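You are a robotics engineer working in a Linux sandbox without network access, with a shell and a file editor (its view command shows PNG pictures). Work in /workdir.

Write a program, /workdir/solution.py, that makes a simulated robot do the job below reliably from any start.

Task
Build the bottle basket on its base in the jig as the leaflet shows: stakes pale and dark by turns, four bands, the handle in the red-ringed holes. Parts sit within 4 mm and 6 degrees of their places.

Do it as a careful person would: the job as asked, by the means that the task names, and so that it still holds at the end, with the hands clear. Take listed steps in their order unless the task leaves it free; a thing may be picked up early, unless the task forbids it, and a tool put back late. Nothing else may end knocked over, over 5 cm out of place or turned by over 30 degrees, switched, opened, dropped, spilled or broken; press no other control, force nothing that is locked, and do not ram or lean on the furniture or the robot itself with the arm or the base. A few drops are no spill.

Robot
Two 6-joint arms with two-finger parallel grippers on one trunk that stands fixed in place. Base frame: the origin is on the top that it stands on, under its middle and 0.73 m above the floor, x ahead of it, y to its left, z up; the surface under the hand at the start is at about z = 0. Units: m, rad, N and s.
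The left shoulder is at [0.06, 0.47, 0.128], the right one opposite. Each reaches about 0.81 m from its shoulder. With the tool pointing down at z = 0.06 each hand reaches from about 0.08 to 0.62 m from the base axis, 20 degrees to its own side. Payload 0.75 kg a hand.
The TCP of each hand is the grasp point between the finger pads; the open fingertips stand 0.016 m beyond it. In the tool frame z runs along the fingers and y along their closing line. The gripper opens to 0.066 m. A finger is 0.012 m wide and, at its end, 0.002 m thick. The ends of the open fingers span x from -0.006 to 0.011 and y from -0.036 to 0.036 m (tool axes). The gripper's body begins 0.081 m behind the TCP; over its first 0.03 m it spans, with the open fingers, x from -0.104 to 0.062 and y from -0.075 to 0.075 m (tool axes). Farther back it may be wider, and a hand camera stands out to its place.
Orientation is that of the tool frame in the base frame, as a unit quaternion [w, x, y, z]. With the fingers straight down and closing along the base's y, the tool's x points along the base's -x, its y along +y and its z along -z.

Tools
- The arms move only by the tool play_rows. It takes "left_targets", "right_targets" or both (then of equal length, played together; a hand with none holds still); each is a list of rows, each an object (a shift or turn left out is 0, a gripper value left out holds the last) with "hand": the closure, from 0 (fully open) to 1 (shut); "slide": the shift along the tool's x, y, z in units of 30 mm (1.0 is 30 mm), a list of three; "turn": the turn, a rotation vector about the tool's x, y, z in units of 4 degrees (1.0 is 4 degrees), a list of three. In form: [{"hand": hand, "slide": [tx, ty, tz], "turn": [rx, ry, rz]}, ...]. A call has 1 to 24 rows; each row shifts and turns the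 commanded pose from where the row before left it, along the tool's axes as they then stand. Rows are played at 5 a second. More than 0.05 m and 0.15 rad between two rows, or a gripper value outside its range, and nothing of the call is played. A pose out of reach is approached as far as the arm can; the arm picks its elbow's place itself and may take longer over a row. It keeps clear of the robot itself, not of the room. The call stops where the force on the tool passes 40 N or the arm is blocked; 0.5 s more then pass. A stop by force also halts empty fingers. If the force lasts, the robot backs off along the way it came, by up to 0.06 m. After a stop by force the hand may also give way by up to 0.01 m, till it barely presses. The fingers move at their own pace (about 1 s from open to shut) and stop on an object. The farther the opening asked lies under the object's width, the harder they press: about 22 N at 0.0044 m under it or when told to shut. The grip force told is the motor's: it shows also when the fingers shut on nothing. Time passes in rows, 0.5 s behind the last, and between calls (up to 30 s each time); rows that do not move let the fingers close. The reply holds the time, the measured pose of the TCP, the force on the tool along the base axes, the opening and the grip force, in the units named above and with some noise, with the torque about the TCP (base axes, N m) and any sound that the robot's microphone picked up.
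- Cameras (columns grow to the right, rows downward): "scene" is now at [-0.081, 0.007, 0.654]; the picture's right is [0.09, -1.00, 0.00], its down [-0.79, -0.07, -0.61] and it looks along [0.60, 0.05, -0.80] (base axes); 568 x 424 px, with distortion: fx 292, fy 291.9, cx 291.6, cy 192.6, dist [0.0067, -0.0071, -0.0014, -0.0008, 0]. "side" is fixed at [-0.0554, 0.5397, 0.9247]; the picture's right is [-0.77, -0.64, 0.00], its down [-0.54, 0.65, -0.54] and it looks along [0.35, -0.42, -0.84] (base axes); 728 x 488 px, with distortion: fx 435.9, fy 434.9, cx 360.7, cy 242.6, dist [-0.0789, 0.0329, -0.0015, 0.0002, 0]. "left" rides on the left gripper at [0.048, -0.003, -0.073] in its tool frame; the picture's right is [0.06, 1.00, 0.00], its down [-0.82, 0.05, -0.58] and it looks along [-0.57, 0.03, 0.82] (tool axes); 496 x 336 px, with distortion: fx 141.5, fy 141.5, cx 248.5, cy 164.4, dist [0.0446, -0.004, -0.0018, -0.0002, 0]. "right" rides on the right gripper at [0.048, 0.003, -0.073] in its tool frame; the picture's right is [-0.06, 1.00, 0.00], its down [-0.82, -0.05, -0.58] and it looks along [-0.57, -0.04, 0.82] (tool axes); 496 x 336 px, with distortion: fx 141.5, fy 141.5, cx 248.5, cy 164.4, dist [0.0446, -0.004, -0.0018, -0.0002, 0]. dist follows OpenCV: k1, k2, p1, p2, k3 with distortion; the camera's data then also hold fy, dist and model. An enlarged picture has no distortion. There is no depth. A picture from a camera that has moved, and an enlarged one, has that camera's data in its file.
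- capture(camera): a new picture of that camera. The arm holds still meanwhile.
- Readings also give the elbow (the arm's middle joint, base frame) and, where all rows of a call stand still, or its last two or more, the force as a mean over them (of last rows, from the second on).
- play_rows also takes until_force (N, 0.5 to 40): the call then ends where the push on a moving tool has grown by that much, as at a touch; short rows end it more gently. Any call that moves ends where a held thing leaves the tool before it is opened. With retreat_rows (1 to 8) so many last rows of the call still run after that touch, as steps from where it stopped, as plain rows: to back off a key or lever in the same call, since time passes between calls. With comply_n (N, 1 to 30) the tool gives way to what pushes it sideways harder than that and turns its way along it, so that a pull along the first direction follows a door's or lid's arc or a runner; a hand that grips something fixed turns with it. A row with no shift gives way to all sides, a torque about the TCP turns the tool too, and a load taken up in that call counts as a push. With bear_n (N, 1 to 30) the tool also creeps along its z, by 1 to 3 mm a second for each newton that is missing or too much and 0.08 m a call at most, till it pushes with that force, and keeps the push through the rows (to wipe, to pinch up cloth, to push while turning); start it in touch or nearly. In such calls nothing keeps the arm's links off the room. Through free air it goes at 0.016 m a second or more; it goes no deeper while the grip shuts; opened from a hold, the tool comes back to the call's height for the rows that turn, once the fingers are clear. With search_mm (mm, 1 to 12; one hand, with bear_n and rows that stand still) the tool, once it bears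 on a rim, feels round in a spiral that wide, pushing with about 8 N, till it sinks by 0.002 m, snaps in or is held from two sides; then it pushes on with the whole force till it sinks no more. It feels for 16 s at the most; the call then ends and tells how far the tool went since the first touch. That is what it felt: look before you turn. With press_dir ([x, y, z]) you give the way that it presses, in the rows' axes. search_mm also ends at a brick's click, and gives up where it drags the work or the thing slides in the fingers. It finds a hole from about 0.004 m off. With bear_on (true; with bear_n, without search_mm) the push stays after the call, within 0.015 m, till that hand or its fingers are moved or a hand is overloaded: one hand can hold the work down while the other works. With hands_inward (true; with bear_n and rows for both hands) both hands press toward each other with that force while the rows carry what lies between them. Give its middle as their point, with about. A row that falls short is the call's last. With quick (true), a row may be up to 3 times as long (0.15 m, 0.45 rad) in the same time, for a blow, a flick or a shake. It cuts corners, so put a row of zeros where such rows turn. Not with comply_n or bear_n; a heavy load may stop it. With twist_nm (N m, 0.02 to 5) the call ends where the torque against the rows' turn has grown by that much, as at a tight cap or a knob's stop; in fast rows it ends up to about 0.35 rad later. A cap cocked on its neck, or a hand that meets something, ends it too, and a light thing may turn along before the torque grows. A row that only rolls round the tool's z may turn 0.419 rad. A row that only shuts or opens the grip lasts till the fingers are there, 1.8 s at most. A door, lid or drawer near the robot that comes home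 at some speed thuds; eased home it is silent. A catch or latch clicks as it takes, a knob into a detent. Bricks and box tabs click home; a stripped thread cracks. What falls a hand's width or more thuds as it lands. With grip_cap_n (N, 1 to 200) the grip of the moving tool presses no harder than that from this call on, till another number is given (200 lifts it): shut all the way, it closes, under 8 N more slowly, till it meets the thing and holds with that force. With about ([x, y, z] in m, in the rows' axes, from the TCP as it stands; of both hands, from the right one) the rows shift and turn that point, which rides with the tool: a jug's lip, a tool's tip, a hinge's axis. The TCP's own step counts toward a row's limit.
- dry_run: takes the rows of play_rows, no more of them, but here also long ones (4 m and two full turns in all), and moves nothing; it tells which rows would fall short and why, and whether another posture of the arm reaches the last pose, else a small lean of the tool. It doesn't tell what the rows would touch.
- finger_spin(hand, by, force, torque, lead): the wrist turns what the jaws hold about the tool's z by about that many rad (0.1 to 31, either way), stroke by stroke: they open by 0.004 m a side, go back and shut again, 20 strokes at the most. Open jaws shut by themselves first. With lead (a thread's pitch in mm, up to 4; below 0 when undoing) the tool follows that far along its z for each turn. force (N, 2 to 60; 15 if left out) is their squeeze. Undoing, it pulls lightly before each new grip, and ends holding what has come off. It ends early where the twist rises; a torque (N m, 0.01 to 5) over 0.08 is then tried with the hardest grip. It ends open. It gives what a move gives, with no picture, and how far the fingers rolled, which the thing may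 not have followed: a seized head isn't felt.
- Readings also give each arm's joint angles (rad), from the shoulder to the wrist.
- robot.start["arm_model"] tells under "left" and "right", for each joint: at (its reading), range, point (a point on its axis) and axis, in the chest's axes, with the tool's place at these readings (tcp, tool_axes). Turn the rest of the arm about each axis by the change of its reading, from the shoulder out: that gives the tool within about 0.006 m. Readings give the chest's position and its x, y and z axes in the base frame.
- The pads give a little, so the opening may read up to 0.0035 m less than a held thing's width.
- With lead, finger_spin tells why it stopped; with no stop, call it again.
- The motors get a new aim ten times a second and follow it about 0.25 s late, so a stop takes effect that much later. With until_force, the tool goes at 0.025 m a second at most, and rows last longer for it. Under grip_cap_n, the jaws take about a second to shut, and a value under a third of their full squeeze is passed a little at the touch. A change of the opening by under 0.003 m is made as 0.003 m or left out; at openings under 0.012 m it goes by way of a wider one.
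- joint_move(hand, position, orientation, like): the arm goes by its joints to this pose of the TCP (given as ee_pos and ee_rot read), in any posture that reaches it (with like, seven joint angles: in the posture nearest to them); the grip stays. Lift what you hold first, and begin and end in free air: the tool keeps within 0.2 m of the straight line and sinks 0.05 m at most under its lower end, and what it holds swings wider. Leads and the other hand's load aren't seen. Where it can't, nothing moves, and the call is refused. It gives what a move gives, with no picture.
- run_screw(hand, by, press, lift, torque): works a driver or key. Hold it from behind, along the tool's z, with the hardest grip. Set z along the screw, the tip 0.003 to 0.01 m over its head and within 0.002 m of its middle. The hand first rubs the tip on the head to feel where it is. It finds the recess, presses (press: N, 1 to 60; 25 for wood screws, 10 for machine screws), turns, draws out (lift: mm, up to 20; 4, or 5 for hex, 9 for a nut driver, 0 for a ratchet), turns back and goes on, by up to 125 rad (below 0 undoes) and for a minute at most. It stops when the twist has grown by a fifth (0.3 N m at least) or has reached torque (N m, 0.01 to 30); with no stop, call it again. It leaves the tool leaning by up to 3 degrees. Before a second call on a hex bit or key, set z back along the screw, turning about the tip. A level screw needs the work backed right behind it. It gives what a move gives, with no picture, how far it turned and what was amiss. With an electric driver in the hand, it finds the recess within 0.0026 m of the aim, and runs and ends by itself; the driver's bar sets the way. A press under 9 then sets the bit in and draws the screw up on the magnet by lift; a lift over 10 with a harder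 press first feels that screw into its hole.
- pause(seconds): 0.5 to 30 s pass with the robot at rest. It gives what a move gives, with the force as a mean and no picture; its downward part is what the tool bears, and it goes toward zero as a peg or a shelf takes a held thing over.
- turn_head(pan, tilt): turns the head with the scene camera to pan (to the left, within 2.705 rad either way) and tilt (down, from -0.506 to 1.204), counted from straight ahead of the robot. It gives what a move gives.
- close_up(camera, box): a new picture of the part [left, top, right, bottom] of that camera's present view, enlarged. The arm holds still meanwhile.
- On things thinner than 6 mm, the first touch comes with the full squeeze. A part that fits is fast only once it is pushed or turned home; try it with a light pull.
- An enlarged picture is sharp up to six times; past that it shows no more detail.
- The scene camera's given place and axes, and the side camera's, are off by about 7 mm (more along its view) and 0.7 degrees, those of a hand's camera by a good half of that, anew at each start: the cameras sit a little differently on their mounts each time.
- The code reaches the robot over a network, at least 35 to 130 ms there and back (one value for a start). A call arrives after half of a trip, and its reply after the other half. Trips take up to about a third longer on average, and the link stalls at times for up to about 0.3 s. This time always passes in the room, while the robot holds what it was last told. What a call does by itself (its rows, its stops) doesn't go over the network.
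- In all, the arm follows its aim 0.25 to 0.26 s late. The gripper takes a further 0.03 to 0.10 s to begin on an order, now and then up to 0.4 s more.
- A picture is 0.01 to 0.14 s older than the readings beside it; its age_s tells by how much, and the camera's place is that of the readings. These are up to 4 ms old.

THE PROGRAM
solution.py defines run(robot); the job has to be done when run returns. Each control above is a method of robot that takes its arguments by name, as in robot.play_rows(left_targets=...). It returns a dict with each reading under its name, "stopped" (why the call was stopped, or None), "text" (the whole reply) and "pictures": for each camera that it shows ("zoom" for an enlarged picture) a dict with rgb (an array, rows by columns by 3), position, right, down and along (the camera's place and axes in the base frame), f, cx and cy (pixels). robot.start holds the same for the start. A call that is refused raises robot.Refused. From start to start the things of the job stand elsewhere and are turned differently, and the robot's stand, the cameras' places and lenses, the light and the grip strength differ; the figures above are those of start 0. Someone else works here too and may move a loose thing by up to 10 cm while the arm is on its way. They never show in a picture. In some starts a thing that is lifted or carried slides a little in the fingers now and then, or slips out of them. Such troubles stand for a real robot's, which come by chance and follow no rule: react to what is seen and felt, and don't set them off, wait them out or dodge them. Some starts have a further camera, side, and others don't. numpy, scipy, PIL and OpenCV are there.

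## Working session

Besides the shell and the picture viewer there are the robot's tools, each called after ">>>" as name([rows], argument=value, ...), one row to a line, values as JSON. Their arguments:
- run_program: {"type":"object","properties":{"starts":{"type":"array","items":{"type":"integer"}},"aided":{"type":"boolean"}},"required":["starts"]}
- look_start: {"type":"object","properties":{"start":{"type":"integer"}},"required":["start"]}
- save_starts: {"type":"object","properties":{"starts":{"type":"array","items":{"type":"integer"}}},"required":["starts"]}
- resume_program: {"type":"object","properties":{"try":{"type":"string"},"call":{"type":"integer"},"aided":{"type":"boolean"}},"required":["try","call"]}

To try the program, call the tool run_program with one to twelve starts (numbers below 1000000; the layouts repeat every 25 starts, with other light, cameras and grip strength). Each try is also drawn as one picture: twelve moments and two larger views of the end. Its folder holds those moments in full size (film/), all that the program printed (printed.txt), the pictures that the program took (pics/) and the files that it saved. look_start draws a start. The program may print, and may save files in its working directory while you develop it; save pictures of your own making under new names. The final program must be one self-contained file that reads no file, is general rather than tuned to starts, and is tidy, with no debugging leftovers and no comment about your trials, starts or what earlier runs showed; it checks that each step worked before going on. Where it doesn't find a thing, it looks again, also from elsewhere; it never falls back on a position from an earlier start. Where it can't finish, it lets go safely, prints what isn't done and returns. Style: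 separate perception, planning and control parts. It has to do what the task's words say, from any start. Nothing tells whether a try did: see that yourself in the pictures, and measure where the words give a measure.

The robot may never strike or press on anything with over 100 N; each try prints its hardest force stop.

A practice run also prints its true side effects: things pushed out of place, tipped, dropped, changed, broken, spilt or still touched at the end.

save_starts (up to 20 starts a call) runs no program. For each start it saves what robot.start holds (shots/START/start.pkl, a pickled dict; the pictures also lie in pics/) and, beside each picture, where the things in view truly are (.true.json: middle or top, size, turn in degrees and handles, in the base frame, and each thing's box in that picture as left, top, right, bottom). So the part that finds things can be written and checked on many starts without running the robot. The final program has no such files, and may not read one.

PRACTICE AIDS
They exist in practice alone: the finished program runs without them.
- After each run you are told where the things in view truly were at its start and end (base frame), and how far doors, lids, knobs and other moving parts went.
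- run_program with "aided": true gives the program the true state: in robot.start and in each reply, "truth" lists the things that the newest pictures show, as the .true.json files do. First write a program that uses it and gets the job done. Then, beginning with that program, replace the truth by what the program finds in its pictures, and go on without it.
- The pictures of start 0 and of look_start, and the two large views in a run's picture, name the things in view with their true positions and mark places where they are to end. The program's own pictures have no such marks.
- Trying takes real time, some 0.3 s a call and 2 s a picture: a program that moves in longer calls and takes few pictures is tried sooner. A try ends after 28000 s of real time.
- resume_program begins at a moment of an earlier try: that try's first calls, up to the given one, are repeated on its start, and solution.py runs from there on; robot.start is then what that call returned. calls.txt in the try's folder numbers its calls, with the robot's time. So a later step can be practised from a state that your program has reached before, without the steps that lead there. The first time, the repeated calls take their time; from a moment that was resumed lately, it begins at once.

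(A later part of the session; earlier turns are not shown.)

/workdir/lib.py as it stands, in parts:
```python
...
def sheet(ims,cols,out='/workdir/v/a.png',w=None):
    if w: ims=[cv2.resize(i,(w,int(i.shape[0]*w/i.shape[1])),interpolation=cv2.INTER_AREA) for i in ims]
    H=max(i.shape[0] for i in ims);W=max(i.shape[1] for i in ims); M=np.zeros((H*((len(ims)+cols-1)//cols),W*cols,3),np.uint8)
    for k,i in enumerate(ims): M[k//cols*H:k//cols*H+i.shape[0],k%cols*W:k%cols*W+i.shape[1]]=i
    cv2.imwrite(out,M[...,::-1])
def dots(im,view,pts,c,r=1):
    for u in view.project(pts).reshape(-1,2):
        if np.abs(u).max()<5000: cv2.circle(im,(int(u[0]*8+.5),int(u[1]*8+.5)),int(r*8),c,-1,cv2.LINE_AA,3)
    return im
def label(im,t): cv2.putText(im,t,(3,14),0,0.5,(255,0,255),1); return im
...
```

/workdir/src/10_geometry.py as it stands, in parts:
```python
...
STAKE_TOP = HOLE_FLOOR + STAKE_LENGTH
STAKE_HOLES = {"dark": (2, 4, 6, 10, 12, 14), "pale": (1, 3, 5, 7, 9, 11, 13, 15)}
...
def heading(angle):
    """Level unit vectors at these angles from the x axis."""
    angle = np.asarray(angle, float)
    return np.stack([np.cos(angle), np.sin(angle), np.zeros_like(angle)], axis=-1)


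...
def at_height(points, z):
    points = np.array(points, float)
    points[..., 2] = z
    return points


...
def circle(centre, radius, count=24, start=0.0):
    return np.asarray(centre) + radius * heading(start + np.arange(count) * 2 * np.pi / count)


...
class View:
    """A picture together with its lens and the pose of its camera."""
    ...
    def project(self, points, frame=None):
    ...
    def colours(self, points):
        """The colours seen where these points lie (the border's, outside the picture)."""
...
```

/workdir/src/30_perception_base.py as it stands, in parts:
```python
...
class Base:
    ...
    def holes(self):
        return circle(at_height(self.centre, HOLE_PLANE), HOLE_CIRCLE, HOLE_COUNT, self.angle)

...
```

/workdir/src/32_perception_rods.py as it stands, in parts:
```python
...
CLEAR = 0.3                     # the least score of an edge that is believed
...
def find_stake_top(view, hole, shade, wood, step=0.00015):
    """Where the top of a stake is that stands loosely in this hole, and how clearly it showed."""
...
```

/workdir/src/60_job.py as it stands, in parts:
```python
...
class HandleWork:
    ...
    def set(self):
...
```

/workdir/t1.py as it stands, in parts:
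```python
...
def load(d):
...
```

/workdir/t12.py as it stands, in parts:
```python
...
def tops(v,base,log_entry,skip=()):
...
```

```bash
cd /workdir && grep -E "pale 11 " runs/042_start*/notes.txt runs/043_start22/notes.txt runs/043_start47/notes.txt | cut -c1-520; grep -E "pale (11|13) " -A2 runs/043_start26/notes.txt | cut -c1-520
cat > q64.py <<'E'
import glob,re,numpy as np
rows=[]
for d in sorted(glob.glob('runs/0[34]*/notes.txt')):
    L=[l for l in open(d) if l.startswith('tops')]
    if len(L)<6: continue
    def P(l): return {int(k):np.hypot(float(a),float(b)) for k,a,b in re.findall(r'(\d+)\[(\S+) (\S+)\]',l)}
    a,b=P(L[1]),P(L[-1])
    rows.append((d,max(a.values(),default=0),max(b.values(),default=0)))
    print(d[5:16],'after stakes',{k:round(float(v),1) for k,v in a.items() if v>5.8},'last',{k:round(float(v),1) for k,v in b.items() if v>5.8})
E
python3 q64.py
```

```text
runs/042_start22/notes.txt:327 pale 11 left 40 racked [1.3 0.5 0.1] [0.39 0.55] 0.47 op 5.40 (4 0.4) held [-0.0 -0.1 0.0 0.2 1.4 0.0] [0.64 0.62 0.50] 1.39 lu 360 [0.0 -0.5 7.4] [0.1 -0.4 -0.7] [0.2 0.0 -4.4] [-0.6 -0.1 -10.2] slid [0.1] [0.60] 
runs/042_start47/notes.txt:397 pale 11 left 40 racked [0.3 -1.6 0.0] [0.42 0.54] 0.41 op 5.40 (4 0.4) held [0.3 0.3 -0.2 -1.6 -0.0 -0.1] [0.63 0.62 0.52] 0.73 lu 425 [-1.3 -0.3 5.3] [-0.0 -1.7 -0.9] [0.4 -0.8 -4.3] [0.2 -0.9 -7.1] slid [-0.1] [0.61] 
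runs/042_start72/notes.txt:331 pale 11 left 40 racked [2.3 1.0 0.2] [0.39 0.50] 1.14 op 5.30 (4 0.4) held [0.0 0.1 -0.4 -0.3 0.9 -0.4] [0.64 0.62 0.47] 0.92 lu 369 [-0.6 0.1 4.9] [-0.6 0.3 -2.9] [0.2 0.0 -4.6] [0.2 0.1 -8.4] slid [0.5] [0.61] 
runs/042_start97/notes.txt:317 pale 11 left 40 racked [3.0 0.9 -0.3] [0.47 0.52] 0.99 op 5.40 (4 0.0) held [0.2 0.1 0.0 -1.5 0.1 0.1] [0.62 0.57 0.53] 0.90 lu 365 [-1.4 -0.6 2.5] [1.7 -0.9 -0.8] [4.7 -0.3 -1.0] back [4.7 -0.3 -0.9] MISS
runs/043_start22/notes.txt:316 pale 11 left 40 racked [2.0 -0.1 0.2] [0.37 0.54] 0.55 op 5.40 (4 0.2) held [-0.0 0.1 -0.1 0.0 0.1 -0.1] [0.60 0.62 0.44] 0.32 lu 339 [-1.4 0.3 2.2] [-0.6 0.2 -2.1] [-0.6 -0.1 -6.5] slid [0.6] [0.60] 
runs/043_start47/notes.txt:340 pale 11 left 40 racked [2.3 0.7 -0.4] [0.42 0.48] 1.31 op 5.40 (4 1.5) held [-0.9 0.2 0.6 5.1 0.5 0.7] [0.67 0.48 0.51] 1.25 AGAIN (4 0.3) held [-0.0 0.7 0.5 -0.9 0.4 0.5] [0.70 0.49 0.59] 3.25 lu 371 [0.2 0.5 8.5] [-0.3 -2.0 -1.7] [1.4 -3.1 -1.8] back [1.4 -3.1 -1.7] MISS
305 pale 11 left 34 racked [1.6 -0.2 -0.3] [0.46 0.55] 1.33 op 5.80 (3 0.6) held [-0.2 -0.1 0.4 1.1 -0.8 0.4] [0.59 0.39 0.45] 0.53 lu 327 [-0.9 -0.0 3.5] [-0.5 1.1 -3.8] [-0.4 1.3 -5.7] [-0.1 1.5 -11.0] slid [-0.1] [0.60] 
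334 pale 7 left 31 racked [-1.0 0.9 -0.1] [0.53 0.57] 0.34 op 5.80 (4 1.3) held [-0.3 0.0 0.0 1.7 -1.2 0.0] [0.52 0.48 0.50] 1.07 lu 366 [-1.2 -0.5 7.4] [1.7 -1.2 -0.0] back [1.7 -1.2 0.0] MISS
    (4 0.5) held [0.5 -0.1 0.1 -2.7 -0.2 0.2] [0.62 0.45 0.44] 1.46 AGAIN (4 1.3) held [0.5 -0.0 0.0 -2.7 -0.4 0.0] [0.61 0.43 0.55] 0.98 lu 379 [-1.5 0.2 5.8] [0.3 -1.0 0.1] [4.7 -1.2 0.1] back [4.6 -1.2 0.2] MISS
--
411 pale 13 left 25 racked [0.2 -0.9 0.0] [0.49 0.60] 0.23 op 5.80 (2 0.3) held [-0.3 -0.1 0.3 1.6 0.1 0.3] [0.59 0.65 0.60] 0.73 lu 453 [-0.8 0.4 4.8] [-0.7 0.5 -1.6] [-0.2 0.3 -6.5] slid [0.3] [0.60] 
459 pale 5 left 25 racked [0.3 -0.5 0.0] [0.52 0.59] 0.14 op 5.80 (2 1.2) held [-0.5 -0.4 0.1 3.0 -0.2 0.1] [0.54 0.69 0.57] 0.90 AGAIN (2 0.6) held [-0.5 -0.5 0.3 2.9 -0.4 0.3] [0.55 0.73 0.64] 0.88 lu 484 [-0.2 0.2 6.2] [-0.4 0.2 -4.1] [-0.5 0.2 -7.0] slid [0.0] [0.46] 
490 pale 15 left 25 racked [-0.7 -2.8 -0.0] [0.53 0.57] 1.74 op 5.80 (1 0.6) held [-0.5 0.2 -0.3 2.5 -0.1 -0.3] [0.60 0.63 0.60] 0.68 AGAIN (1 0.2) held [-0.5 0.1 -0.5 2.6 -0.0 -0.5] [0.64 0.66 0.62] 0.82 lu 515 [-1.1 -0.6 6.3] [-0.5 0.3 -5.5] [-0.6 0.3 -10.5] slid [-1.8] [0.53] 
031_start25 after stakes {12: 6.4, 11: 5.9} last {11: 6.3}
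031_start26 after stakes {} last {}
031_start28 after stakes {} last {}
031_start31 after stakes {4: 6.8, 11: 8.4} last {4: 6.5}
031_start36 after stakes {15: 6.2} last {}
031_start37 after stakes {} last {}
031_start38 after stakes {12: 6.4} last {12: 6.8}
031_start40 after stakes {} last {}
033_start30 after stakes {} last {}
033_start36 after stakes {} last {}
033_start37 after stakes {} last {12: 6.0}
033_start42 after stakes {} last {13: 8.8}
034_start29 after stakes {} last {}
034_start30 after stakes {} last {}
034_start36 after stakes {} last {}
034_start37 after stakes {3: 6.0} last {3: 5.9}
034_start42 after stakes {11: 7.0, 13: 8.9} last {13: 6.8}
036_start41 after stakes {11: 6.7} last {1: 5.9, 11: 6.7}
036_start43 after stakes {12: 6.2} last {12: 6.0}
036_start44 after stakes {11: 7.3, 13: 8.7} last {11: 8.8}
036_start50 after stakes {} last {}
036_start52 after stakes {} last {11: 8.7}
036_start53 after stakes {} last {}
036_start54 after stakes {} last {}
036_start55 after stakes {14: 6.6, 5: 6.3} last {6: 7.8, 14: 6.6, 3: 5.9, 5: 7.0}
036_start56 after stakes {11: 6.6} last {}
036_start57 after stakes {} last {}
036_start58 after stakes {} last {}
038_start51 after stakes {} last {}
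038_start59 after stakes {} last {}
038_start60 after stakes {} last {}
038_start61 after stakes {2: 6.6} last {}
038_start62 after stakes {} last {}
038_start63 after stakes {9: 6.1} last {13: 7.9}
038_start64 after stakes {} last {}
038_start65 after stakes {} last {}
038_start66 after stakes {} last {}
038_start67 after stakes {12: 7.4} last {12: 6.3}
038_start68 after stakes {} last {}
038_start69 after stakes {11: 6.4, 13: 6.8} last {11: 6.4, 13: 7.8}
041_start47 after stakes {} last {}
041_start97 after stakes {15: 7.6} last {15: 7.6}
042_start22 after stakes {} last {7: 6.0}
042_start47 after stakes {1: 7.0, 11: 7.9} last {11: 7.9}
042_start72 after stakes {1: 6.6} last {}
042_start97 after stakes {6: 6.6, 11: 8.0} last {11: 7.9}
043_start22 after stakes {} last {}
043_start26 after stakes {12: 8.8} last {12: 7.5}
043_start41 after stakes {} last {}
043_start47 after stakes {} last {}
```

```bash
cd /workdir && cat lib.py ed.py pk.py replay.py; ls runs/043_start26 runs/043_start26/pics | head -30; ls -d runs/03[3-8]* | wc -l; df -h . | tail -1
```

```text
import glob,pickle,json,time,sys,types,cv2,numpy as np
_src=''.join(open(f).read() for f in sorted(glob.glob('/workdir/src/[1-5]*.py')))
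exec(compile(_src,'src','exec'))
np.set_printoptions(precision=4,suppress=True,linewidth=160)
def mm(v): return '[' + ' '.join('%.1f' % (a * 1e3) for a in np.ravel(v)) + ']'
def shot(s): return pickle.load(open(f'/workdir/shots/{s}/start.pkl','rb'))
def sheet(ims,cols,out='/workdir/v/a.png',w=None):
    if w: ims=[cv2.resize(i,(w,int(i.shape[0]*w/i.shape[1])),interpolation=cv2.INTER_AREA) for i in ims]
    H=max(i.shape[0] for i in ims);W=max(i.shape[1] for i in ims); M=np.zeros((H*((len(ims)+cols-1)//cols),W*cols,3),np.uint8)
    for k,i in enumerate(ims): M[k//cols*H:k//cols*H+i.shape[0],k%cols*W:k%cols*W+i.shape[1]]=i
    cv2.imwrite(out,M[...,::-1])
def dots(im,view,pts,c,r=1):
    for u in view.project(pts).reshape(-1,2):
        if np.abs(u).max()<5000: cv2.circle(im,(int(u[0]*8+.5),int(u[1]*8+.5)),int(r*8),c,-1,cv2.LINE_AA,3)
    return im
def label(im,t): cv2.putText(im,t,(3,14),0,0.5,(255,0,255),1); return im
def load_run(d):
    """Returns the log, with pictures attached."""
    start,log=pickle.load(open(d+'/rec.pkl','rb'))
    files=sorted(glob.glob(d+'/pics/*.png'),key=lambda f:(int(f.split('/')[-1].split('_')[0]),f))
    slots=[(i,c) for i,(n,a,r) in enumerate(log) for c in sorted(r.get('pictures',{}))]
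    for (i,c),f in zip(slots,files[len(files)-len(slots):]): log[i][2]['pictures'][c]['rgb']=cv2.imread(f)[:,:,::-1].copy(); log[i][2]['pictures'][c]['file']=f
    return start,log
def arm_from(st,side):
    class L: readings=st['start']
    a=Arm(L,side); a.model.values,a.model.weight=st['arms'][side][:2]; return a
def hand_view(arm,log,i):
    j=i
    while 'left_ee_pos' not in log[j][2]: j-=1
    arm.link.readings=log[j][2]; arm.joints=arm.read_joints(); v=View(log[i][2]['pictures']['zoom'])
    arm.joints=arm.kinematics.solve(v.given@inverse(arm.model.camera_seat),arm.joints); return v.placed(arm.pose@arm.model.seat())
def sub(f,a,b,n=1):
    f=f if '/' in f or f.endswith('.py') else __import__('glob').glob('/workdir/src/%s*'%f)[0]
    s=open(f).read(); assert s.count(a)>=1,(f,a); open(f,'w').write(s.replace(a,b) if n==0 else s.replace(a,b,n))
def between(f,a,b,new):
    f=f if '/' in f or f.endswith('.py') else __import__('glob').glob('/workdir/src/%s*'%f)[0]
    s=open(f).read(); i=s.index(a); j=s.index(b,i+1) if b else len(s); open(f,'w').write(s[:i]+new+s[j:])
# python3 pk.py run lo hi [cols] [w] : pictures taken in calls lo..hi (several ranges allowed: run:lo:hi ...)
import sys
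from lib import *
ims=[]
for a in sys.argv[3:]:
    d,lo,hi=a.split(':'); start,log=load_run('runs/'+d)
    for i in range(int(lo),min(int(hi)+1,len(log))):
        if log[i][0] in('close_up','capture'):
            for c,p in log[i][2].get('pictures',{}).items(): ims.append(label(p['rgb'].copy(),'%s %d'%(d[-7:],i)))
print(len(ims)); sheet(ims,int(sys.argv[1]),w=int(sys.argv[2]))
import pickle,glob,cv2,sys,numpy as np
class Refused(Exception): pass
class Done(BaseException): pass
class Replay:
    replaying=True; Refused=Refused
    def __init__(s,d,upto=None):
        s.start,s.all=pickle.load(open(d+'/rec.pkl','rb')); s.log=[]; s.upto=upto or len(s.all)
        s.files=[f for f in sorted(glob.glob(d+'/pics/*.png'),key=lambda f:(int(f.split('/')[-1].split('_')[0]),f)) if not f.split('/')[-1].startswith('000')]
        s.index={}; k=0
        for i,(n,a,r) in enumerate(s.all):
            for c in sorted(r.get('pictures',{})): s.index[i,c]=s.files[k] if k<len(s.files) else None; k+=1
    def reply(s,i):
        n,a,r=s.all[i]; r=dict(r); r['pictures']={c:dict(p,rgb=cv2.imread(s.index[i,c])[:,:,::-1].copy()) for c,p in r.get('pictures',{}).items()}; return r
    def __getattr__(s,name):
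        def call(**k):
            i=len(s.log)
            if i>=s.upto: raise Done()
            if s.all[i][0]!=name: print('DIVERGED at',i,name,s.all[i][0]); raise Done()
            s.log.append(s.all[i])
            if 'refused' in s.all[i][2]: raise Refused(s.all[i][2]['refused'])
            return s.reply(i)
        return call
def load_program(path):
    g={'__name__':'sol'}; import types; m=types.ModuleType('sol'); sys.modules['sol']=m; exec(compile(open(path).read(),path,'exec'),m.__dict__); return m
def replay(d,path=None,hook=None,upto=None):
    m=load_program(path or d+'/solution.py'); r=Replay(d,upto)
    if hook: hook(m,r)
    try: m.run(r)
    except Done: pass
    return m,r
if __name__=='__main__': replay(sys.argv[1],sys.argv[2] if len(sys.argv)>2 else None)
runs/043_start26:
calls.txt
film
film.png
notes.txt
pics
printed.txt
rec.pkl
solution.py
states.pkl

runs/043_start26/pics:
000_left.json
000_left.png
000_right.json
000_right.png
000_scene.json
000_scene.png
000_side.json
000_side.png
005_scene.json
005_scene.png
006_scene.json
006_scene.png
007_zoom.json
007_zoom.png
008_scene.json
008_scene.png
009_scene.json
009_scene.png
38
/dev/vda        252G  8.4G   73G  11% /
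```

```bash
cd /workdir && cat > q65.py <<'E'
from lib import *
import re
def picture(d,log,i):
    files=sorted(glob.glob(d+'/pics/*.png'),key=lambda f:(int(f.split('/')[-1].split('_')[0]),f))
    slots=[(j,c) for j,(n,a,r) in enumerate(log) for c in sorted(r.get('pictures',{}))]
    f=dict(zip(slots,files[len(files)-len(slots):]))[i,'zoom']
    return dict(log[i][2]['pictures']['zoom'],rgb=cv2.imread(f)[:,:,::-1].copy())
data=[]
for d in sorted(glob.glob('runs/03[3468]_*')+glob.glob('runs/04[123]_*')):
    try:
        m=re.search(r'\n(\d+) handle',open(d+'/notes.txt').read()); n=int(m.group(1))
        start,log=pickle.load(open(d+'/rec.pkl','rb')); st=pickle.load(open(d+'/states.pkl','rb'))['states'][n]
    except Exception as e: continue
    if min(pickle.load(open(d+'/states.pkl','rb'))['states'])>200: continue
    i=max(j for j in range(min(n,len(log))) if log[j][0]=='close_up' and log[j][1]['camera']=='scene')
    v=View(picture(d,log,i)); base=Base(*st['scene']['base'])
    truth=[r['truth'] for nn,a,r in log[:i+1] if sum('stake' in t['name'] for t in r.get('truth',[]))>=8]
    data.append((d,v.picture,v.given@st['corr'],st['scene']['base'],truth[-1] if truth else None))
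pickle.dump(data,open('/tmp/last_band.pkl','wb')); print(len(data))
E
python3 q65.py
cat > q66.py <<'E'
from lib import *
data=pickle.load(open('/tmp/last_band.pkl','rb')); ims=[]; errs=[]
for d,pic,frame,b,truth in data:
    v=View(pic,frame); base=Base(*b)
    wood = np.median(v.colours(circle(base.centre + (0.015, 0, 0), 0.02)[None])[0], axis=0)
    im=pic['rgb'].copy(); out=[]
    for shade,ks in STAKE_HOLES.items():
        for k in ks:
            top,score=find_stake_top(v,base.holes[k],shade,wood)
            t=[t for t in truth or [] if 'stake' in t['name'] and np.linalg.norm(np.array(t['centre'][:2])-base.holes[k][:2])<0.008]
            lean=(top-base.holes[k])[:2]*1e3
            tr=2.1e3*(np.array(t[0]['centre'][:2])-base.holes[k][:2]) if t else None
            dots(im,v,top[None],(0,255,0) if score>CLEAR else (255,0,255),1.5)
            if t and score>CLEAR: errs.append(np.linalg.norm(lean-tr))
            if score<CLEAR or np.linalg.norm(lean)>6.2 or (t and (np.linalg.norm(lean-tr)>3 or np.linalg.norm(tr)>6.5)): out.append('%d %.2f %s true %s'%(k,score,np.round(lean,1),None if tr is None else np.round(tr,1)))
    print(d[5:],wood.astype(int),' | '.join(out)); ims.append(label(im,d[5:]))
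print(np.percentile(errs,[50,90,99]),len(errs))
sheet(ims[-6:],3)
E
python3 q66.py
```

```text
42
033_start30 [104  67  46] 2 0.68 [0. 0.] true [ 6.3 -0. ] | 4 0.65 [-0.6 -0.3] true [ 6.3 -0. ] | 6 0.66 [ 0.6 -0.6] true [6.3 0. ] | 10 0.71 [ 0.  -0.3] true [6.3 0. ] | 12 0.80 [ 0.  -0.3] true [6.3 0. ] | 14 0.77 [ 0.  -0.6] true [ 6.3 -0. ] | 1 0.86 [ 0.6 -0.6] true [ 6.7 -1.2] | 3 0.84 [ 4.5 -1.2] true [ 9.6 -0.4] | 5 0.82 [2.7 3.3] true [7.5 2.5] | 7 0.86 [ 0.3 -0.6] true [ 6.7 -0.9] | 9 0.83 [ 0.6 -0.3] true [ 5.9 -0.9] | 11 0.75 [ 0.  -0.6] true [5.1 0.4] | 13 0.68 [-3.3 -1.2] true [ 7.2 -0.4] | 15 0.87 [-1.5 -3.9] true [ 3.8 -3.3]
033_start36 [86 58 40] 2 0.74 [ 0.6 -0.3] true [ 6.3 10.5] | 4 0.65 [4.2 0. ] true [10.5 10.5] | 6 0.67 [ 0.3 -0.6] true [ 6.3 10.5] | 10 0.74 [0. 0.] true [ 6.3 10.5] | 12 0.74 [-0.3  0. ] true [ 6.3 12.6] | 14 0.74 [-0.6  0. ] true [ 6.3 10.5] | 1 0.85 [0.6 0. ] true [ 6.7 11.4] | 3 0.85 [0.3 0. ] true [ 5.4 10.1] | 7 0.84 [ 0.6 -0.3] true [ 6.7 11.7] | 9 0.80 [ 0.3 -0.3] true [5.9 9.6] | 11 0.80 [ 1.2 -0.3] true [ 5.1 10.9] | 13 0.72 [0.3 0. ] true [ 7.2 10.1] | 15 0.87 [-1.8 -4.5] true [3.8 7.2]
033_start37 [101  63  44] 
033_start42 [147  95  65] 13 0.65 [-7.5 -1.2] true None
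034_start29 [97 63 44] 
034_start30 [103  69  45] 2 0.70 [0. 0.] true [ 6.3 -0. ] | 4 0.67 [ 3.3 -0.6] true [ 8.4 -0. ] | 6 0.70 [1.5 2.7] true [6.3 2.1] | 10 0.69 [-0.9 -0.6] true [ 4.2 -2.1] | 12 0.78 [-0.6 -0.9] true [6.3 0. ] | 14 0.77 [-0.3 -0.6] true [ 4.2 -0. ] | 1 0.84 [ 0.  -0.6] true [ 4.6 -1.2] | 3 0.84 [ 3.  -2.4] true [ 7.5 -2.5] | 5 0.83 [-0.3 -0.3] true [5.4 0.4] | 7 0.86 [-0.3 -0.6] true [ 4.6 -0.9] | 9 0.81 [-0.3 -0.9] true [ 3.8 -0.9] | 11 0.77 [-4.8  1.2] true [0.9 0.4] | 13 0.69 [-4.2 -1.8] true [ 5.1 -0.4] | 15 0.85 [ 0.  -0.3] true [ 5.9 -1.2]
034_start36 [83 57 38] 2 0.78 [ 0.3 -0.6] true [ 6.3 10.5] | 6 0.70 [3.  1.8] true [ 8.4 12.6] | 10 0.72 [ 0.  -0.3] true [ 6.3 10.5] | 12 0.78 [-0.3 -0.3] true [ 6.3 10.5] | 14 0.72 [ 0.  -0.6] true [ 6.3 10.5] | 1 0.86 [ 0.6 -0.6] true [6.7 9.3] | 3 0.83 [ 0.6 -0.6] true [ 5.4 10.1] | 7 0.84 [ 0.6 -0.6] true [6.7 9.6] | 9 0.82 [ 0.3 -0.9] true [5.9 9.6] | 11 0.81 [ 0.9 -0.3] true [ 7.2 10.9] | 13 0.73 [ 0.  -0.6] true [ 5.1 10.1] | 15 0.80 [ 0.  -0.6] true [5.9 9.3]
034_start37 [98 63 45] 
034_start42 [142  96  67] 6 0.70 [2.4 2.7] true [-14.7  -4.2] | 3 0.83 [ 5.4 -0.6] true [-11.4  -8.8] | 5 0.80 [1.8 3.6] true [-15.6  -3.8]
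036_start41 [77 54 37] 2 0.66 [ 4.2 -2.7] true [-10.5   8.4] | 1 0.85 [ 4.2 -4.2] true [-10.1   7.2] | 11 0.85 [-1.2  6.6] true None | 15 0.87 [ 1.2 -0.3] true [-13.    9.3]
036_start43 [117  76  54] 
036_start44 [89 62 43] 11 0.66 [-7.8  1.2] true None
036_start50 [116  69  48] 
036_start52 [123  80  55] 2 0.67 [0.3 0. ] true [2.1 4.2] | 4 0.66 [-0.6 -0.3] true [2.1 4.2] | 6 0.76 [0.3 0.3] true [2.1 6.3] | 10 0.77 [-0.3 -0.6] true [2.1 4.2] | 12 0.75 [-0.3 -0.3] true [2.1 4.2] | 14 0.69 [-0.6 -0.6] true [2.1 4.2] | 1 0.83 [ 0.3 -0.3] true [2.5 5.1] | 3 0.79 [ 0.3 -0.6] true [1.2 3.8] | 5 0.81 [ 0.3 -0.6] true [3.3 4.6] | 7 0.83 [0.3 0. ] true [2.5 5.4] | 9 0.82 [0.3 3.3] true [1.7 7.5] | 11 0.65 [-4.2  0.3] true [3.  4.6] | 13 0.83 [-3.9  1.5] true [-3.3  5.9] | 15 0.85 [ 0.  -0.3] true [1.7 5.1]
036_start53 [96 59 38] 4 0.65 [ 0.  -0.3] true [-0.   8.4] | 10 0.75 [ 0.6 -0.3] true [14.7  6.3] | 3 0.83 [0.9 0.3] true [15.9  1.7] | 11 0.70 [-0.3  4.2] true [-1.2  8.8]
036_start54 [123  72  50] 
036_start55 [104  69  50] 2 0.70 [ 3.3 -3.9] true [14.7 -4.2] | 6 0.68 [3.6 0.3] true [14.7 -2.1] | 10 0.71 [ 0.  -0.6] true [12.6 -2.1] | 12 0.79 [-0.3 -0.3] true [12.6 -2.1] | 14 0.72 [ 0.6 -6.9] true [12.6 -8.4] | 1 0.86 [1.2 0. ] true [13.  -1.2] | 5 0.82 [ 5.4 -4.5] true None | 7 0.83 [ 0.6 -0.6] true [13. -3.] | 9 0.84 [-4.5  0.9] true [ 8.  -0.9] | 11 0.69 [ 1.2 -0.3] true [13.5 -1.7] | 13 0.67 [-3.6 -1.2] true [11.4 -2.5] | 15 0.84 [ 0.3 -0.3] true [12.2 -1.2]
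036_start56 [90 60 42] 5 0.81 [ 0.  -0.6] true [13.8  8.8] | 9 0.79 [ 0.  -0.6] true [14.3  7.5]
036_start57 [101  64  41] 11 0.69 [-8.7 -0.6] true None
036_start58 [95 67 47] 
038_start51 [111  69  46] 13 0.70 [-7.5  2.1] true None
038_start59 [103  69  49] 4 0.65 [0. 0.] true [4.2 0. ] | 12 0.78 [ 0.  -0.3] true [-14.7   0. ] | 3 0.83 [0.9 0. ] true [-15.6  -0.4] | 13 0.70 [-3.3 -0.9] true [ 3.  -0.4]
038_start60 [98 64 45] 2 0.70 [0.3 0.3] true [-2.1 -8.4] | 4 0.63 [-0.3  0. ] true [-2.1 -8.4] | 6 0.63 [ 0.  -0.3] true [-2.1 -8.4] | 10 0.69 [-0.6  0. ] true [-2.1 -8.4] | 12 0.74 [0.  0.3] true [-2.1 -8.4] | 14 0.70 [0. 0.] true [-2.1 -8.4] | 1 0.83 [ 0.6 -0.3] true [-1.7 -9.6] | 3 0.80 [0.6 0. ] true [-3.  -8.8] | 5 0.79 [ 0.6 -0.3] true [ -3.  -10.1] | 7 0.82 [0.3 4.2] true [-1.7 -5.1] | 9 0.74 [0.3 0. ] true [-0.4 -9.3] | 11 0.73 [0.3 0. ] true [-1.2 -8. ] | 13 0.67 [-0.3  0. ] true [-1.2 -8.8] | 15 0.81 [0.3 0. ] true [-2.5 -7.5]
038_start61 [91 64 46] 2 0.64 [-1.8 -3.6] true [4.2 2.1] | 4 0.61 [-0.6 -0.3] true [6.3 6.3] | 6 0.58 [-0.3 -0.9] true [6.3 6.3] | 10 0.56 [-3.3  2.7] true [4.2 8.4] | 12 0.67 [-0.3 -0.6] true [6.3 6.3] | 14 0.68 [-0.6 -0.6] true [6.3 6.3] | 1 0.82 [ 0.3 -0.6] true [6.7 5.1] | 3 0.81 [ 0.6 -0.6] true [7.5 5.9] | 5 0.78 [ 2.1 -5.4] true [7.5 0.4] | 7 0.82 [-3.   2.1] true [2.5 9.6] | 9 0.82 [-0.9  1.2] true [5.9 7.5] | 11 0.75 [ 0.3 -0.6] true [7.2 6.7] | 13 0.75 [ 0.  -0.6] true [7.2 5.9] | 15 0.76 [ 0.  -0.6] true [5.9 5.1]
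038_start62 [83 53 37] 
038_start63 [136  86  59] 3 0.82 [ 0.9 -0.3] true [-7.2 14.3] | 7 0.84 [ 0.3 -0.3] true [-8.  13.8] | 9 0.81 [ 0.3 -0.3] true [-8.8 13.8] | 13 0.65 [-6.9 -3. ] true [-7.5 12.2] | 15 0.84 [ 0.6 -0.3] true [-8.8 13.5]
038_start64 [115  78  55] 2 0.71 [0.6 0.6] true [6.3 8.4] | 4 0.68 [ 0.  -0.3] true [6.3 8.4] | 6 0.71 [2.4 3.3] true [ 8.4 12.6] | 10 0.73 [0.3 0. ] true [6.3 8.4] | 12 0.81 [0.  0.3] true [ 6.3 10.5] | 14 0.73 [ 0.  -0.3] true [6.3 8.4] | 1 0.85 [ 0.6 -0.3] true [6.7 9.3] | 3 0.83 [0.6 0.3] true [ 5.4 10.1] | 5 0.80 [0.6 3.9] true [ 5.4 13. ] | 7 0.85 [0.6 0. ] true [6.7 9.6] | 9 0.82 [0.6 0. ] true [5.9 9.6] | 11 0.79 [0.3 0.3] true [5.1 8.8] | 13 0.71 [-3.6 -0.6] true [ 5.1 10.1] | 15 0.82 [0.3 0.3] true [5.9 9.3]
038_start65 [87 56 40] 2 0.66 [0.6 0.3] true [-6.3 -4.2] | 4 0.64 [ 3.9 -0.3] true [-2.1 -4.2] | 6 0.66 [ 0.3 -0.6] true [-6.3 -4.2] | 10 0.66 [-1.8  4.2] true [-8.4  0. ] | 12 0.77 [0. 0.] true [-6.3 -4.2] | 14 0.70 [ 0.  -0.3] true [-6.3 -4.2] | 1 0.83 [0.9 0. ] true [-5.9 -3.3] | 3 0.84 [1.2 4.5] true [-7.2 -0.4] | 5 0.81 [-0.6  5.1] true [-7.2  0.4] | 7 0.81 [ 0.6 -0.3] true [-5.9 -5.1] | 9 0.84 [-0.6  3. ] true [-6.7 -0.9] | 11 0.69 [ 0.  -0.3] true [-5.4 -3.8] | 13 0.67 [-1.2 -4.8] true [-7.5 -8.8] | 15 0.78 [0.9 0. ] true [-6.7 -3.3]
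038_start66 [105  75  55] 4 0.74 [ 4.8 -0.6] true [-12.6   2.1] | 1 0.85 [4.8 3. ] true [-12.2   5.1] | 3 0.79 [ 3.9 -1.8] true [-13.5   1.7] | 5 0.79 [4.2 0.3] true [-13.5   2.5] | 7 0.83 [ 0.6 -0.3] true [-16.4   3.3] | 11 0.74 [ 0.3 -0.3] true [-15.9   2.5] | 13 0.81 [ 0.6 -0.6] true [-15.9   1.7]
038_start67 [99 68 49] 12 0.71 [-3.   5.7] true None
038_start68 [119  75  51] 
038_start69 [88 60 42] 2 0.63 [1.2 0.6] true [  2.1 -12.6] | 4 0.68 [0.3 0. ] true [  2.1 -10.5] | 6 0.68 [0.6 0.3] true [  2.1 -10.5] | 10 0.72 [0.3 0.9] true [  2.1 -10.5] | 12 0.76 [0.3 1.2] true [  2.1 -10.5] | 14 0.69 [0.  1.2] true [  2.1 -10.5] | 1 0.83 [ 2.1 -4.8] true [  2.5 -15.9] | 3 0.82 [0.6 0.3] true [  1.2 -10.9] | 5 0.83 [ 0.9 -0.3] true [  3.3 -12.2] | 7 0.76 [ 2.1 -0.3] true [  2.5 -11.4] | 9 0.82 [1.2 0.6] true [  3.8 -11.4] | 11 0.69 [-3.3  1.2] true [  3.  -10.1] | 13 0.71 [-6.6  4.2] true [-1.2 -6.7] | 15 0.87 [-0.9 -2.7] true [ -0.4 -13.8]
041_start47 [97 63 45] 11 0.75 [0.3 0. ] true [ -7.5 -12.2]
041_start97 [98 63 42] 2 0.62 [ 0.3 -0.3] true [ -2.1 -12.6] | 4 0.68 [ 0.  -0.3] true [ -2.1 -12.6] | 6 0.63 [-1.2  3.9] true [-2.1 -8.4] | 10 0.76 [ 0.  -0.3] true [ -2.1 -12.6] | 12 0.72 [-1.2  3.3] true [-4.2 -8.4] | 14 0.67 [0. 0.] true [ -2.1 -12.6] | 1 0.87 [ 2.7 -4.2] true [  0.4 -15.9] | 3 0.83 [ 0.6 -0.3] true [ -3. -13.] | 5 0.84 [ 0.6 -0.9] true [ -3.  -12.2] | 7 0.83 [ 0.6 -0.6] true [ -1.7 -11.4] | 9 0.73 [ 0.3 -0.6] true [ -2.5 -13.5] | 11 0.85 [-1.5  4.5] true [-3.3 -8. ] | 13 0.83 [ 0.6 -0.3] true [ -1.2 -13. ] | 15 0.89 [ 4.5 -6.3] true None
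042_start22 [116  71  49] 
042_start47 [95 63 45] 12 0.71 [-1.5  2.7] true [  6.3 -14.7] | 11 0.83 [-3.6  7.5] true [ -5.4 -14.3]
042_start72 [85 51 37] 
042_start97 [99 66 44] 2 0.63 [0.3 0.3] true [ -2.1 -12.6] | 4 0.67 [ 0.  -0.3] true [ -2.1 -12.6] | 6 0.75 [0. 6.] true [-2.1 -6.3] | 10 0.69 [-2.1  4.2] true [-4.2 -8.4] | 12 0.74 [0. 0.] true [ -2.1 -12.6] | 14 0.72 [0.  0.3] true [ -2.1 -10.5] | 1 0.87 [ 0.6 -0.3] true [ -1.7 -11.7] | 3 0.83 [ 0.3 -0.3] true [ -3. -13.] | 5 0.85 [ 0.6 -0.6] true [ -3.  -12.2] | 7 0.85 [3.  4.8] true [ 0.4 -7.2] | 9 0.87 [-1.5  3.6] true [-2.5 -7.2] | 11 0.86 [-2.7  7.5] true [-5.4 -3.8] | 13 0.83 [0.6 0. ] true [ -1.2 -10.9] | 15 0.87 [0.3 0. ] true [ -2.5 -11.7]
043_start22 [114  68  48] 
043_start26 [121  75  52] 6 0.70 [ 1.5 -1.2] true [ -6.3 -14.7] | 10 0.69 [1.2 0.9] true [ -6.3 -12.6] | 12 0.71 [-3.6  6.6] true [-12.6  -6.3] | 14 0.67 [-0.3  0.6] true [-10.5 -12.6] | 7 0.79 [ 1.8 -0.6] true [ -5.9 -15.6] | 9 0.80 [2.1 0.6] true [ -6.7 -13.5] | 11 0.66 [-8.4  2.4] true [ -7.5 -12.2] | 13 0.63 [-8.4  1.2] true [ -9.6 -13. ]
043_start41 [78 53 37] 2 0.65 [ 3.3 -3. ] true [-12.6   6.3] | 13 0.81 [ 0.9 -0.3] true [-13.8   8. ]
043_start47 [97 63 44] 11 0.72 [ 0.9 -0.6] true [ -3.3 -16.4]
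[11.3178 16.6306 18.845 ] 217
```

```bash
cd /workdir && cat > q66.py <<'E'
from lib import *
data=pickle.load(open('/tmp/last_band.pkl','rb')); ims=[]; errs=[]
for d,pic,frame,b,truth in data:
    v=View(pic,frame); base=Base(*b)
    wood = np.median(v.colours(circle(base.centre + (0.015, 0, 0), 0.02)[None])[0], axis=0)
    P=np.array([t['centre'][:2] for t in truth if 'stake' in t['name'] and abs(t['centre'][2]-0.073)<0.002]); c=np.array([0.355,0.06])+0.05*np.round((base.centre[:2]-(0.355,0.06))/0.05)
    im=pic['rgb'].copy(); out=[]; bad=0
    for shade,ks in STAKE_HOLES.items():
        for k in ks:
            top,score=find_stake_top(v,base.holes[k],shade,wood)
            h=c+0.058*heading(np.pi/2+k*np.pi/8)[:2]; j=np.linalg.norm(P-h,axis=1).argmin(); tr=2.1e3*(P[j]-h) if np.linalg.norm(P[j]-h)<0.008 else None
            lean=(top-base.holes[k])[:2]*1e3
            dots(im,v,top[None],(0,255,0) if score>CLEAR else (255,0,255),1.5)
            if tr is not None and score>CLEAR: errs.append(np.linalg.norm(lean-tr))
            if tr is not None and np.linalg.norm(lean-tr)>3: out.append('%d %.2f %s true %s'%(k,score,np.round(lean,1),np.round(tr,1))); bad=1
    if out: print(d[5:],' | '.join(out)); ims.append(label(im,d[5:]))
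print(np.percentile(errs,[50,90,99]),len(errs))
sheet(ims[-4:],2)
E
python3 q66.py
```

```text
033_start30 13 0.68 [-3.3 -1.2] true [ 0.9 -0.4]
033_start42 13 0.65 [-7.5 -1.2] true [-1.2 -0.4]
034_start30 13 0.69 [-4.2 -1.8] true [-1.2 -0.4]
034_start42 13 0.68 [-4.2 -1.5] true [ 0.9 -0.4]
036_start44 12 0.74 [0.3 1.2] true [0.  4.2] | 14 0.68 [-0.6  1.2] true [-0.   4.2] | 11 0.66 [-7.8  1.2] true [0.9 2.5] | 13 0.63 [-4.2  0.6] true [0.9 1.7]
036_start52 11 0.65 [-4.2  0.3] true [0.9 0.4]
036_start53 13 0.66 [-3.6 -0.9] true [ 0.9 -0.4]
036_start57 11 0.69 [-8.7 -0.6] true [0.9 0.4]
036_start58 11 0.66 [-4.2 -0.6] true [0.9 0.4]
038_start51 13 0.70 [-7.5  2.1] true [-3.3  1.7]
038_start59 13 0.70 [-3.3 -0.9] true [ 0.9 -0.4]
038_start62 13 0.66 [-3.9 -1.2] true [ 0.9 -0.4]
038_start63 13 0.65 [-6.9 -3. ] true [ 0.9 -2.5]
038_start64 13 0.71 [-3.6 -0.6] true [-1.2  1.7]
038_start69 11 0.69 [-3.3  1.2] true [0.9 2.5] | 13 0.71 [-6.6  4.2] true [-3.3  5.9]
043_start26 10 0.69 [1.2 0.9] true [4.2 2.1] | 11 0.66 [-8.4  2.4] true [3.  2.5] | 13 0.63 [-8.4  1.2] true [0.9 1.7]
[0.9488 1.9421 5.3345] 588
```

View /workdir/v/a.png

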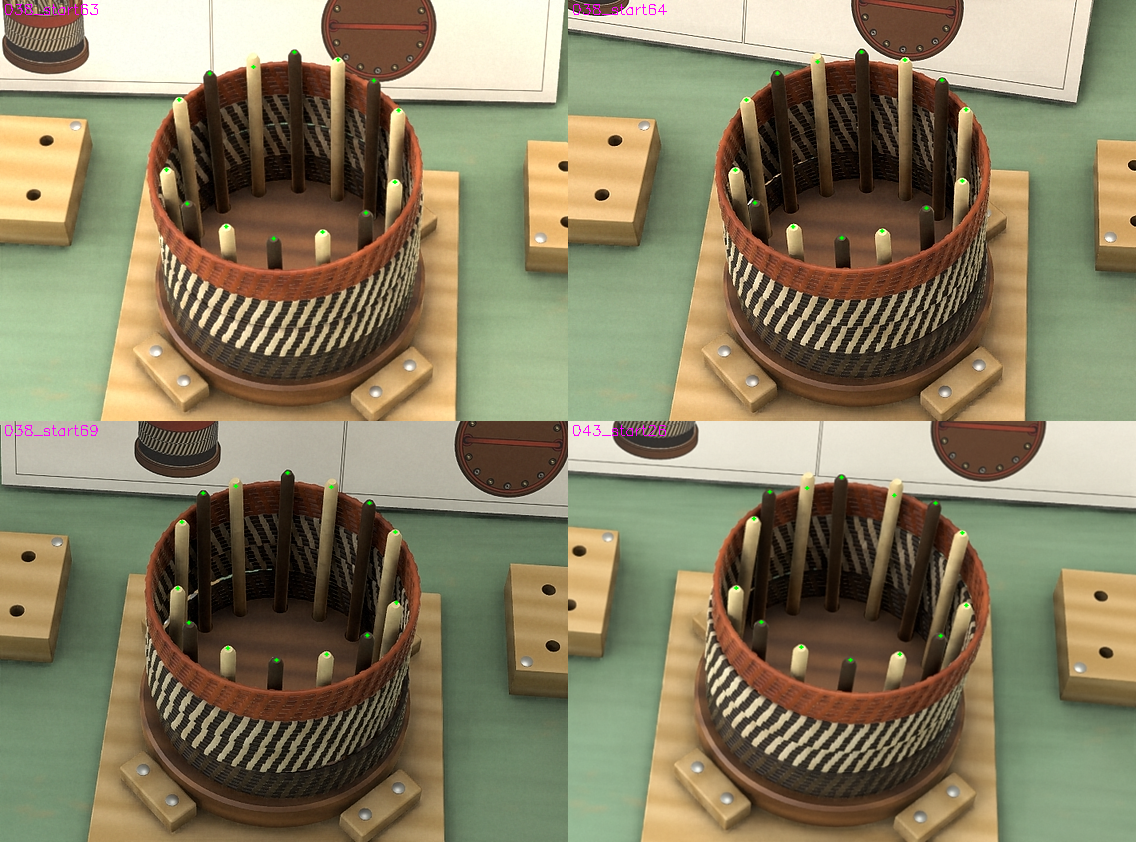

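```bash
cd /workdir && cat > q65.py <<'E'
from lib import *
import re
data=[]
for d in sorted(glob.glob('runs/03[13468]_*')+glob.glob('runs/04[123]_*')):
    try:
        m=re.search(r'\n(\d+) handle',open(d+'/notes.txt').read()); n=int(m.group(1))
        start,log=pickle.load(open(d+'/rec.pkl','rb')); S=pickle.load(open(d+'/states.pkl','rb'))['states']; st=S[n]
    except Exception as e: continue
    if min(S)>200: continue
    files=sorted(glob.glob(d+'/pics/*.png'),key=lambda f:(int(f.split('/')[-1].split('_')[0]),f))
    slots=[(j,c) for j,(nn,a,r) in enumerate(log) for c in sorted(r.get('pictures',{}))]
    F=dict(zip(slots,files[len(files)-len(slots):]))
    I=[j for j in range(min(n,len(log))) if log[j][0]=='close_up' and log[j][1]['camera']=='scene']
    box=np.array(log[I[-1]][1]['box']); I=[j for j in I if np.abs(np.array(log[j][1]['box'])-box).max()<3]
    base=Base(*st['scene']['base']); c=np.array([0.355,0.06])+0.05*np.round((base.centre[:2]-(0.355,0.06))/0.05)
    seen=set()
    for i in I:
        truth=log[i][2].get('truth',[])
        P=np.array([t['centre'][:2] for t in truth if 'stake' in t['name'] and abs(t['centre'][2]-0.073)<0.002]).reshape(-1,2)
        if len(P)<5: continue
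        nb=sum('band' in t['name'] and np.linalg.norm(np.array(t['centre'][:2])-c)<0.02 for t in truth); tr={}
        for k in range(16):
            h=c+0.058*heading(np.pi/2+k*np.pi/8)[:2]; j=np.linalg.norm(P-h,axis=1).argmin()
            if np.linalg.norm(P[j]-h)<0.008: tr[k]=2.1e3*(P[j]-h)
        key=(nb,str(tr))
        if key in seen: continue
        seen.add(key); pic=dict(log[i][2]['pictures']['zoom'],rgb=cv2.imread(F[i,'zoom'])[:,:,::-1].copy())
        data.append((d[5:]+':%d'%i,pic,View(pic).given@st['corr'],st['scene']['base'],tr,nb))
pickle.dump(data,open('/tmp/tops.pkl','wb')); print(len(data))
E
python3 q65.py
cat > q66.py <<'E'
from lib import *
from multiprocessing import Pool
data=pickle.load(open('/tmp/tops.pkl','rb'))
def one(n):
    d,pic,frame,b,tr,nb=data[n]; v=View(pic,frame); base=Base(*b); out=[]
    wood = np.median(v.colours(circle(base.centre + (0.015, 0, 0), 0.02)[None])[0], axis=0)
    for shade,ks in STAKE_HOLES.items():
        for k in ks:
            if k in tr:
                top,score=find_stake_top(v,base.holes[k],shade,wood); out.append((n,k,score,*((top-base.holes[k])[:2]*1e3),*tr[k],nb))
    return out
if __name__=='__main__':
    R=np.array(sum(Pool(2).map(one,range(len(data))),[])); e=np.linalg.norm(R[:,3:5]-R[:,5:7],axis=1); ok=R[:,2]>CLEAR
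    print(len(R),'unseen',(~ok).sum(),'pct',np.percentile(e[ok],[50,90,99]),'>3.2:',(e[ok]>3.2).sum(),'>5',(e[ok]>5).sum(),'score pct',np.percentile(R[:,2],[0.1,1,10,50]))
    print('by hole',dict(Counter(R[ok&(e>3.2),1].astype(int).tolist())),'by bands',dict(Counter(R[ok&(e>3.2),7].astype(int).tolist())))
    big=np.linalg.norm(R[:,3:5],axis=1)>6.5; tb=np.linalg.norm(R[:,5:7],axis=1)
    print('called big',big.sum(),'falsely',(big&(e>3.2)).sum(),'true big',(tb>7.5).sum(),'of them called',(big&(tb>7.5)).sum())
    ims=[]
    for r in R[np.argsort(-e)[:24]]:
        d,pic,frame,b,tr,nb=data[int(r[0])]; v=View(pic,frame); h=at_height(Base(*b).holes[int(r[1])],STAKE_TOP); u=v.project(h).astype(int)
        im=dots(dots(pic['rgb'].copy(),v,h+(r[3]/1e3,r[4]/1e3,0),(255,0,255),1),v,h+(r[5]/1e3,r[6]/1e3,0),(0,255,0),1)
        im=cv2.copyMakeBorder(im,50,50,50,50,0)[u[1]+20:u[1]+90,u[0]+20:u[0]+80]; ims.append(label(cv2.resize(im,None,fx=2.4,fy=2.4),'%s %d %.2f'%(d[9:],r[1],r[2])))
    sheet(ims,8)
E
time python3 q66.py
```

```text
304
3872 unseen 0 pct [0.9121 1.8319 5.3726] >3.2: 107 >5 42 score pct [0.4727 0.5228 0.6116 0.7604]
by hole {13: 47, 11: 22, 1: 7, 2: 8, 4: 12, 7: 2, 6: 7, 10: 2} by bands {0: 27, 1: 41, 2: 39}
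called big 108 falsely 48 true big 34 of them called 28
real	0m42.952s
user	1m16.478s
sys	0m7.264s
```

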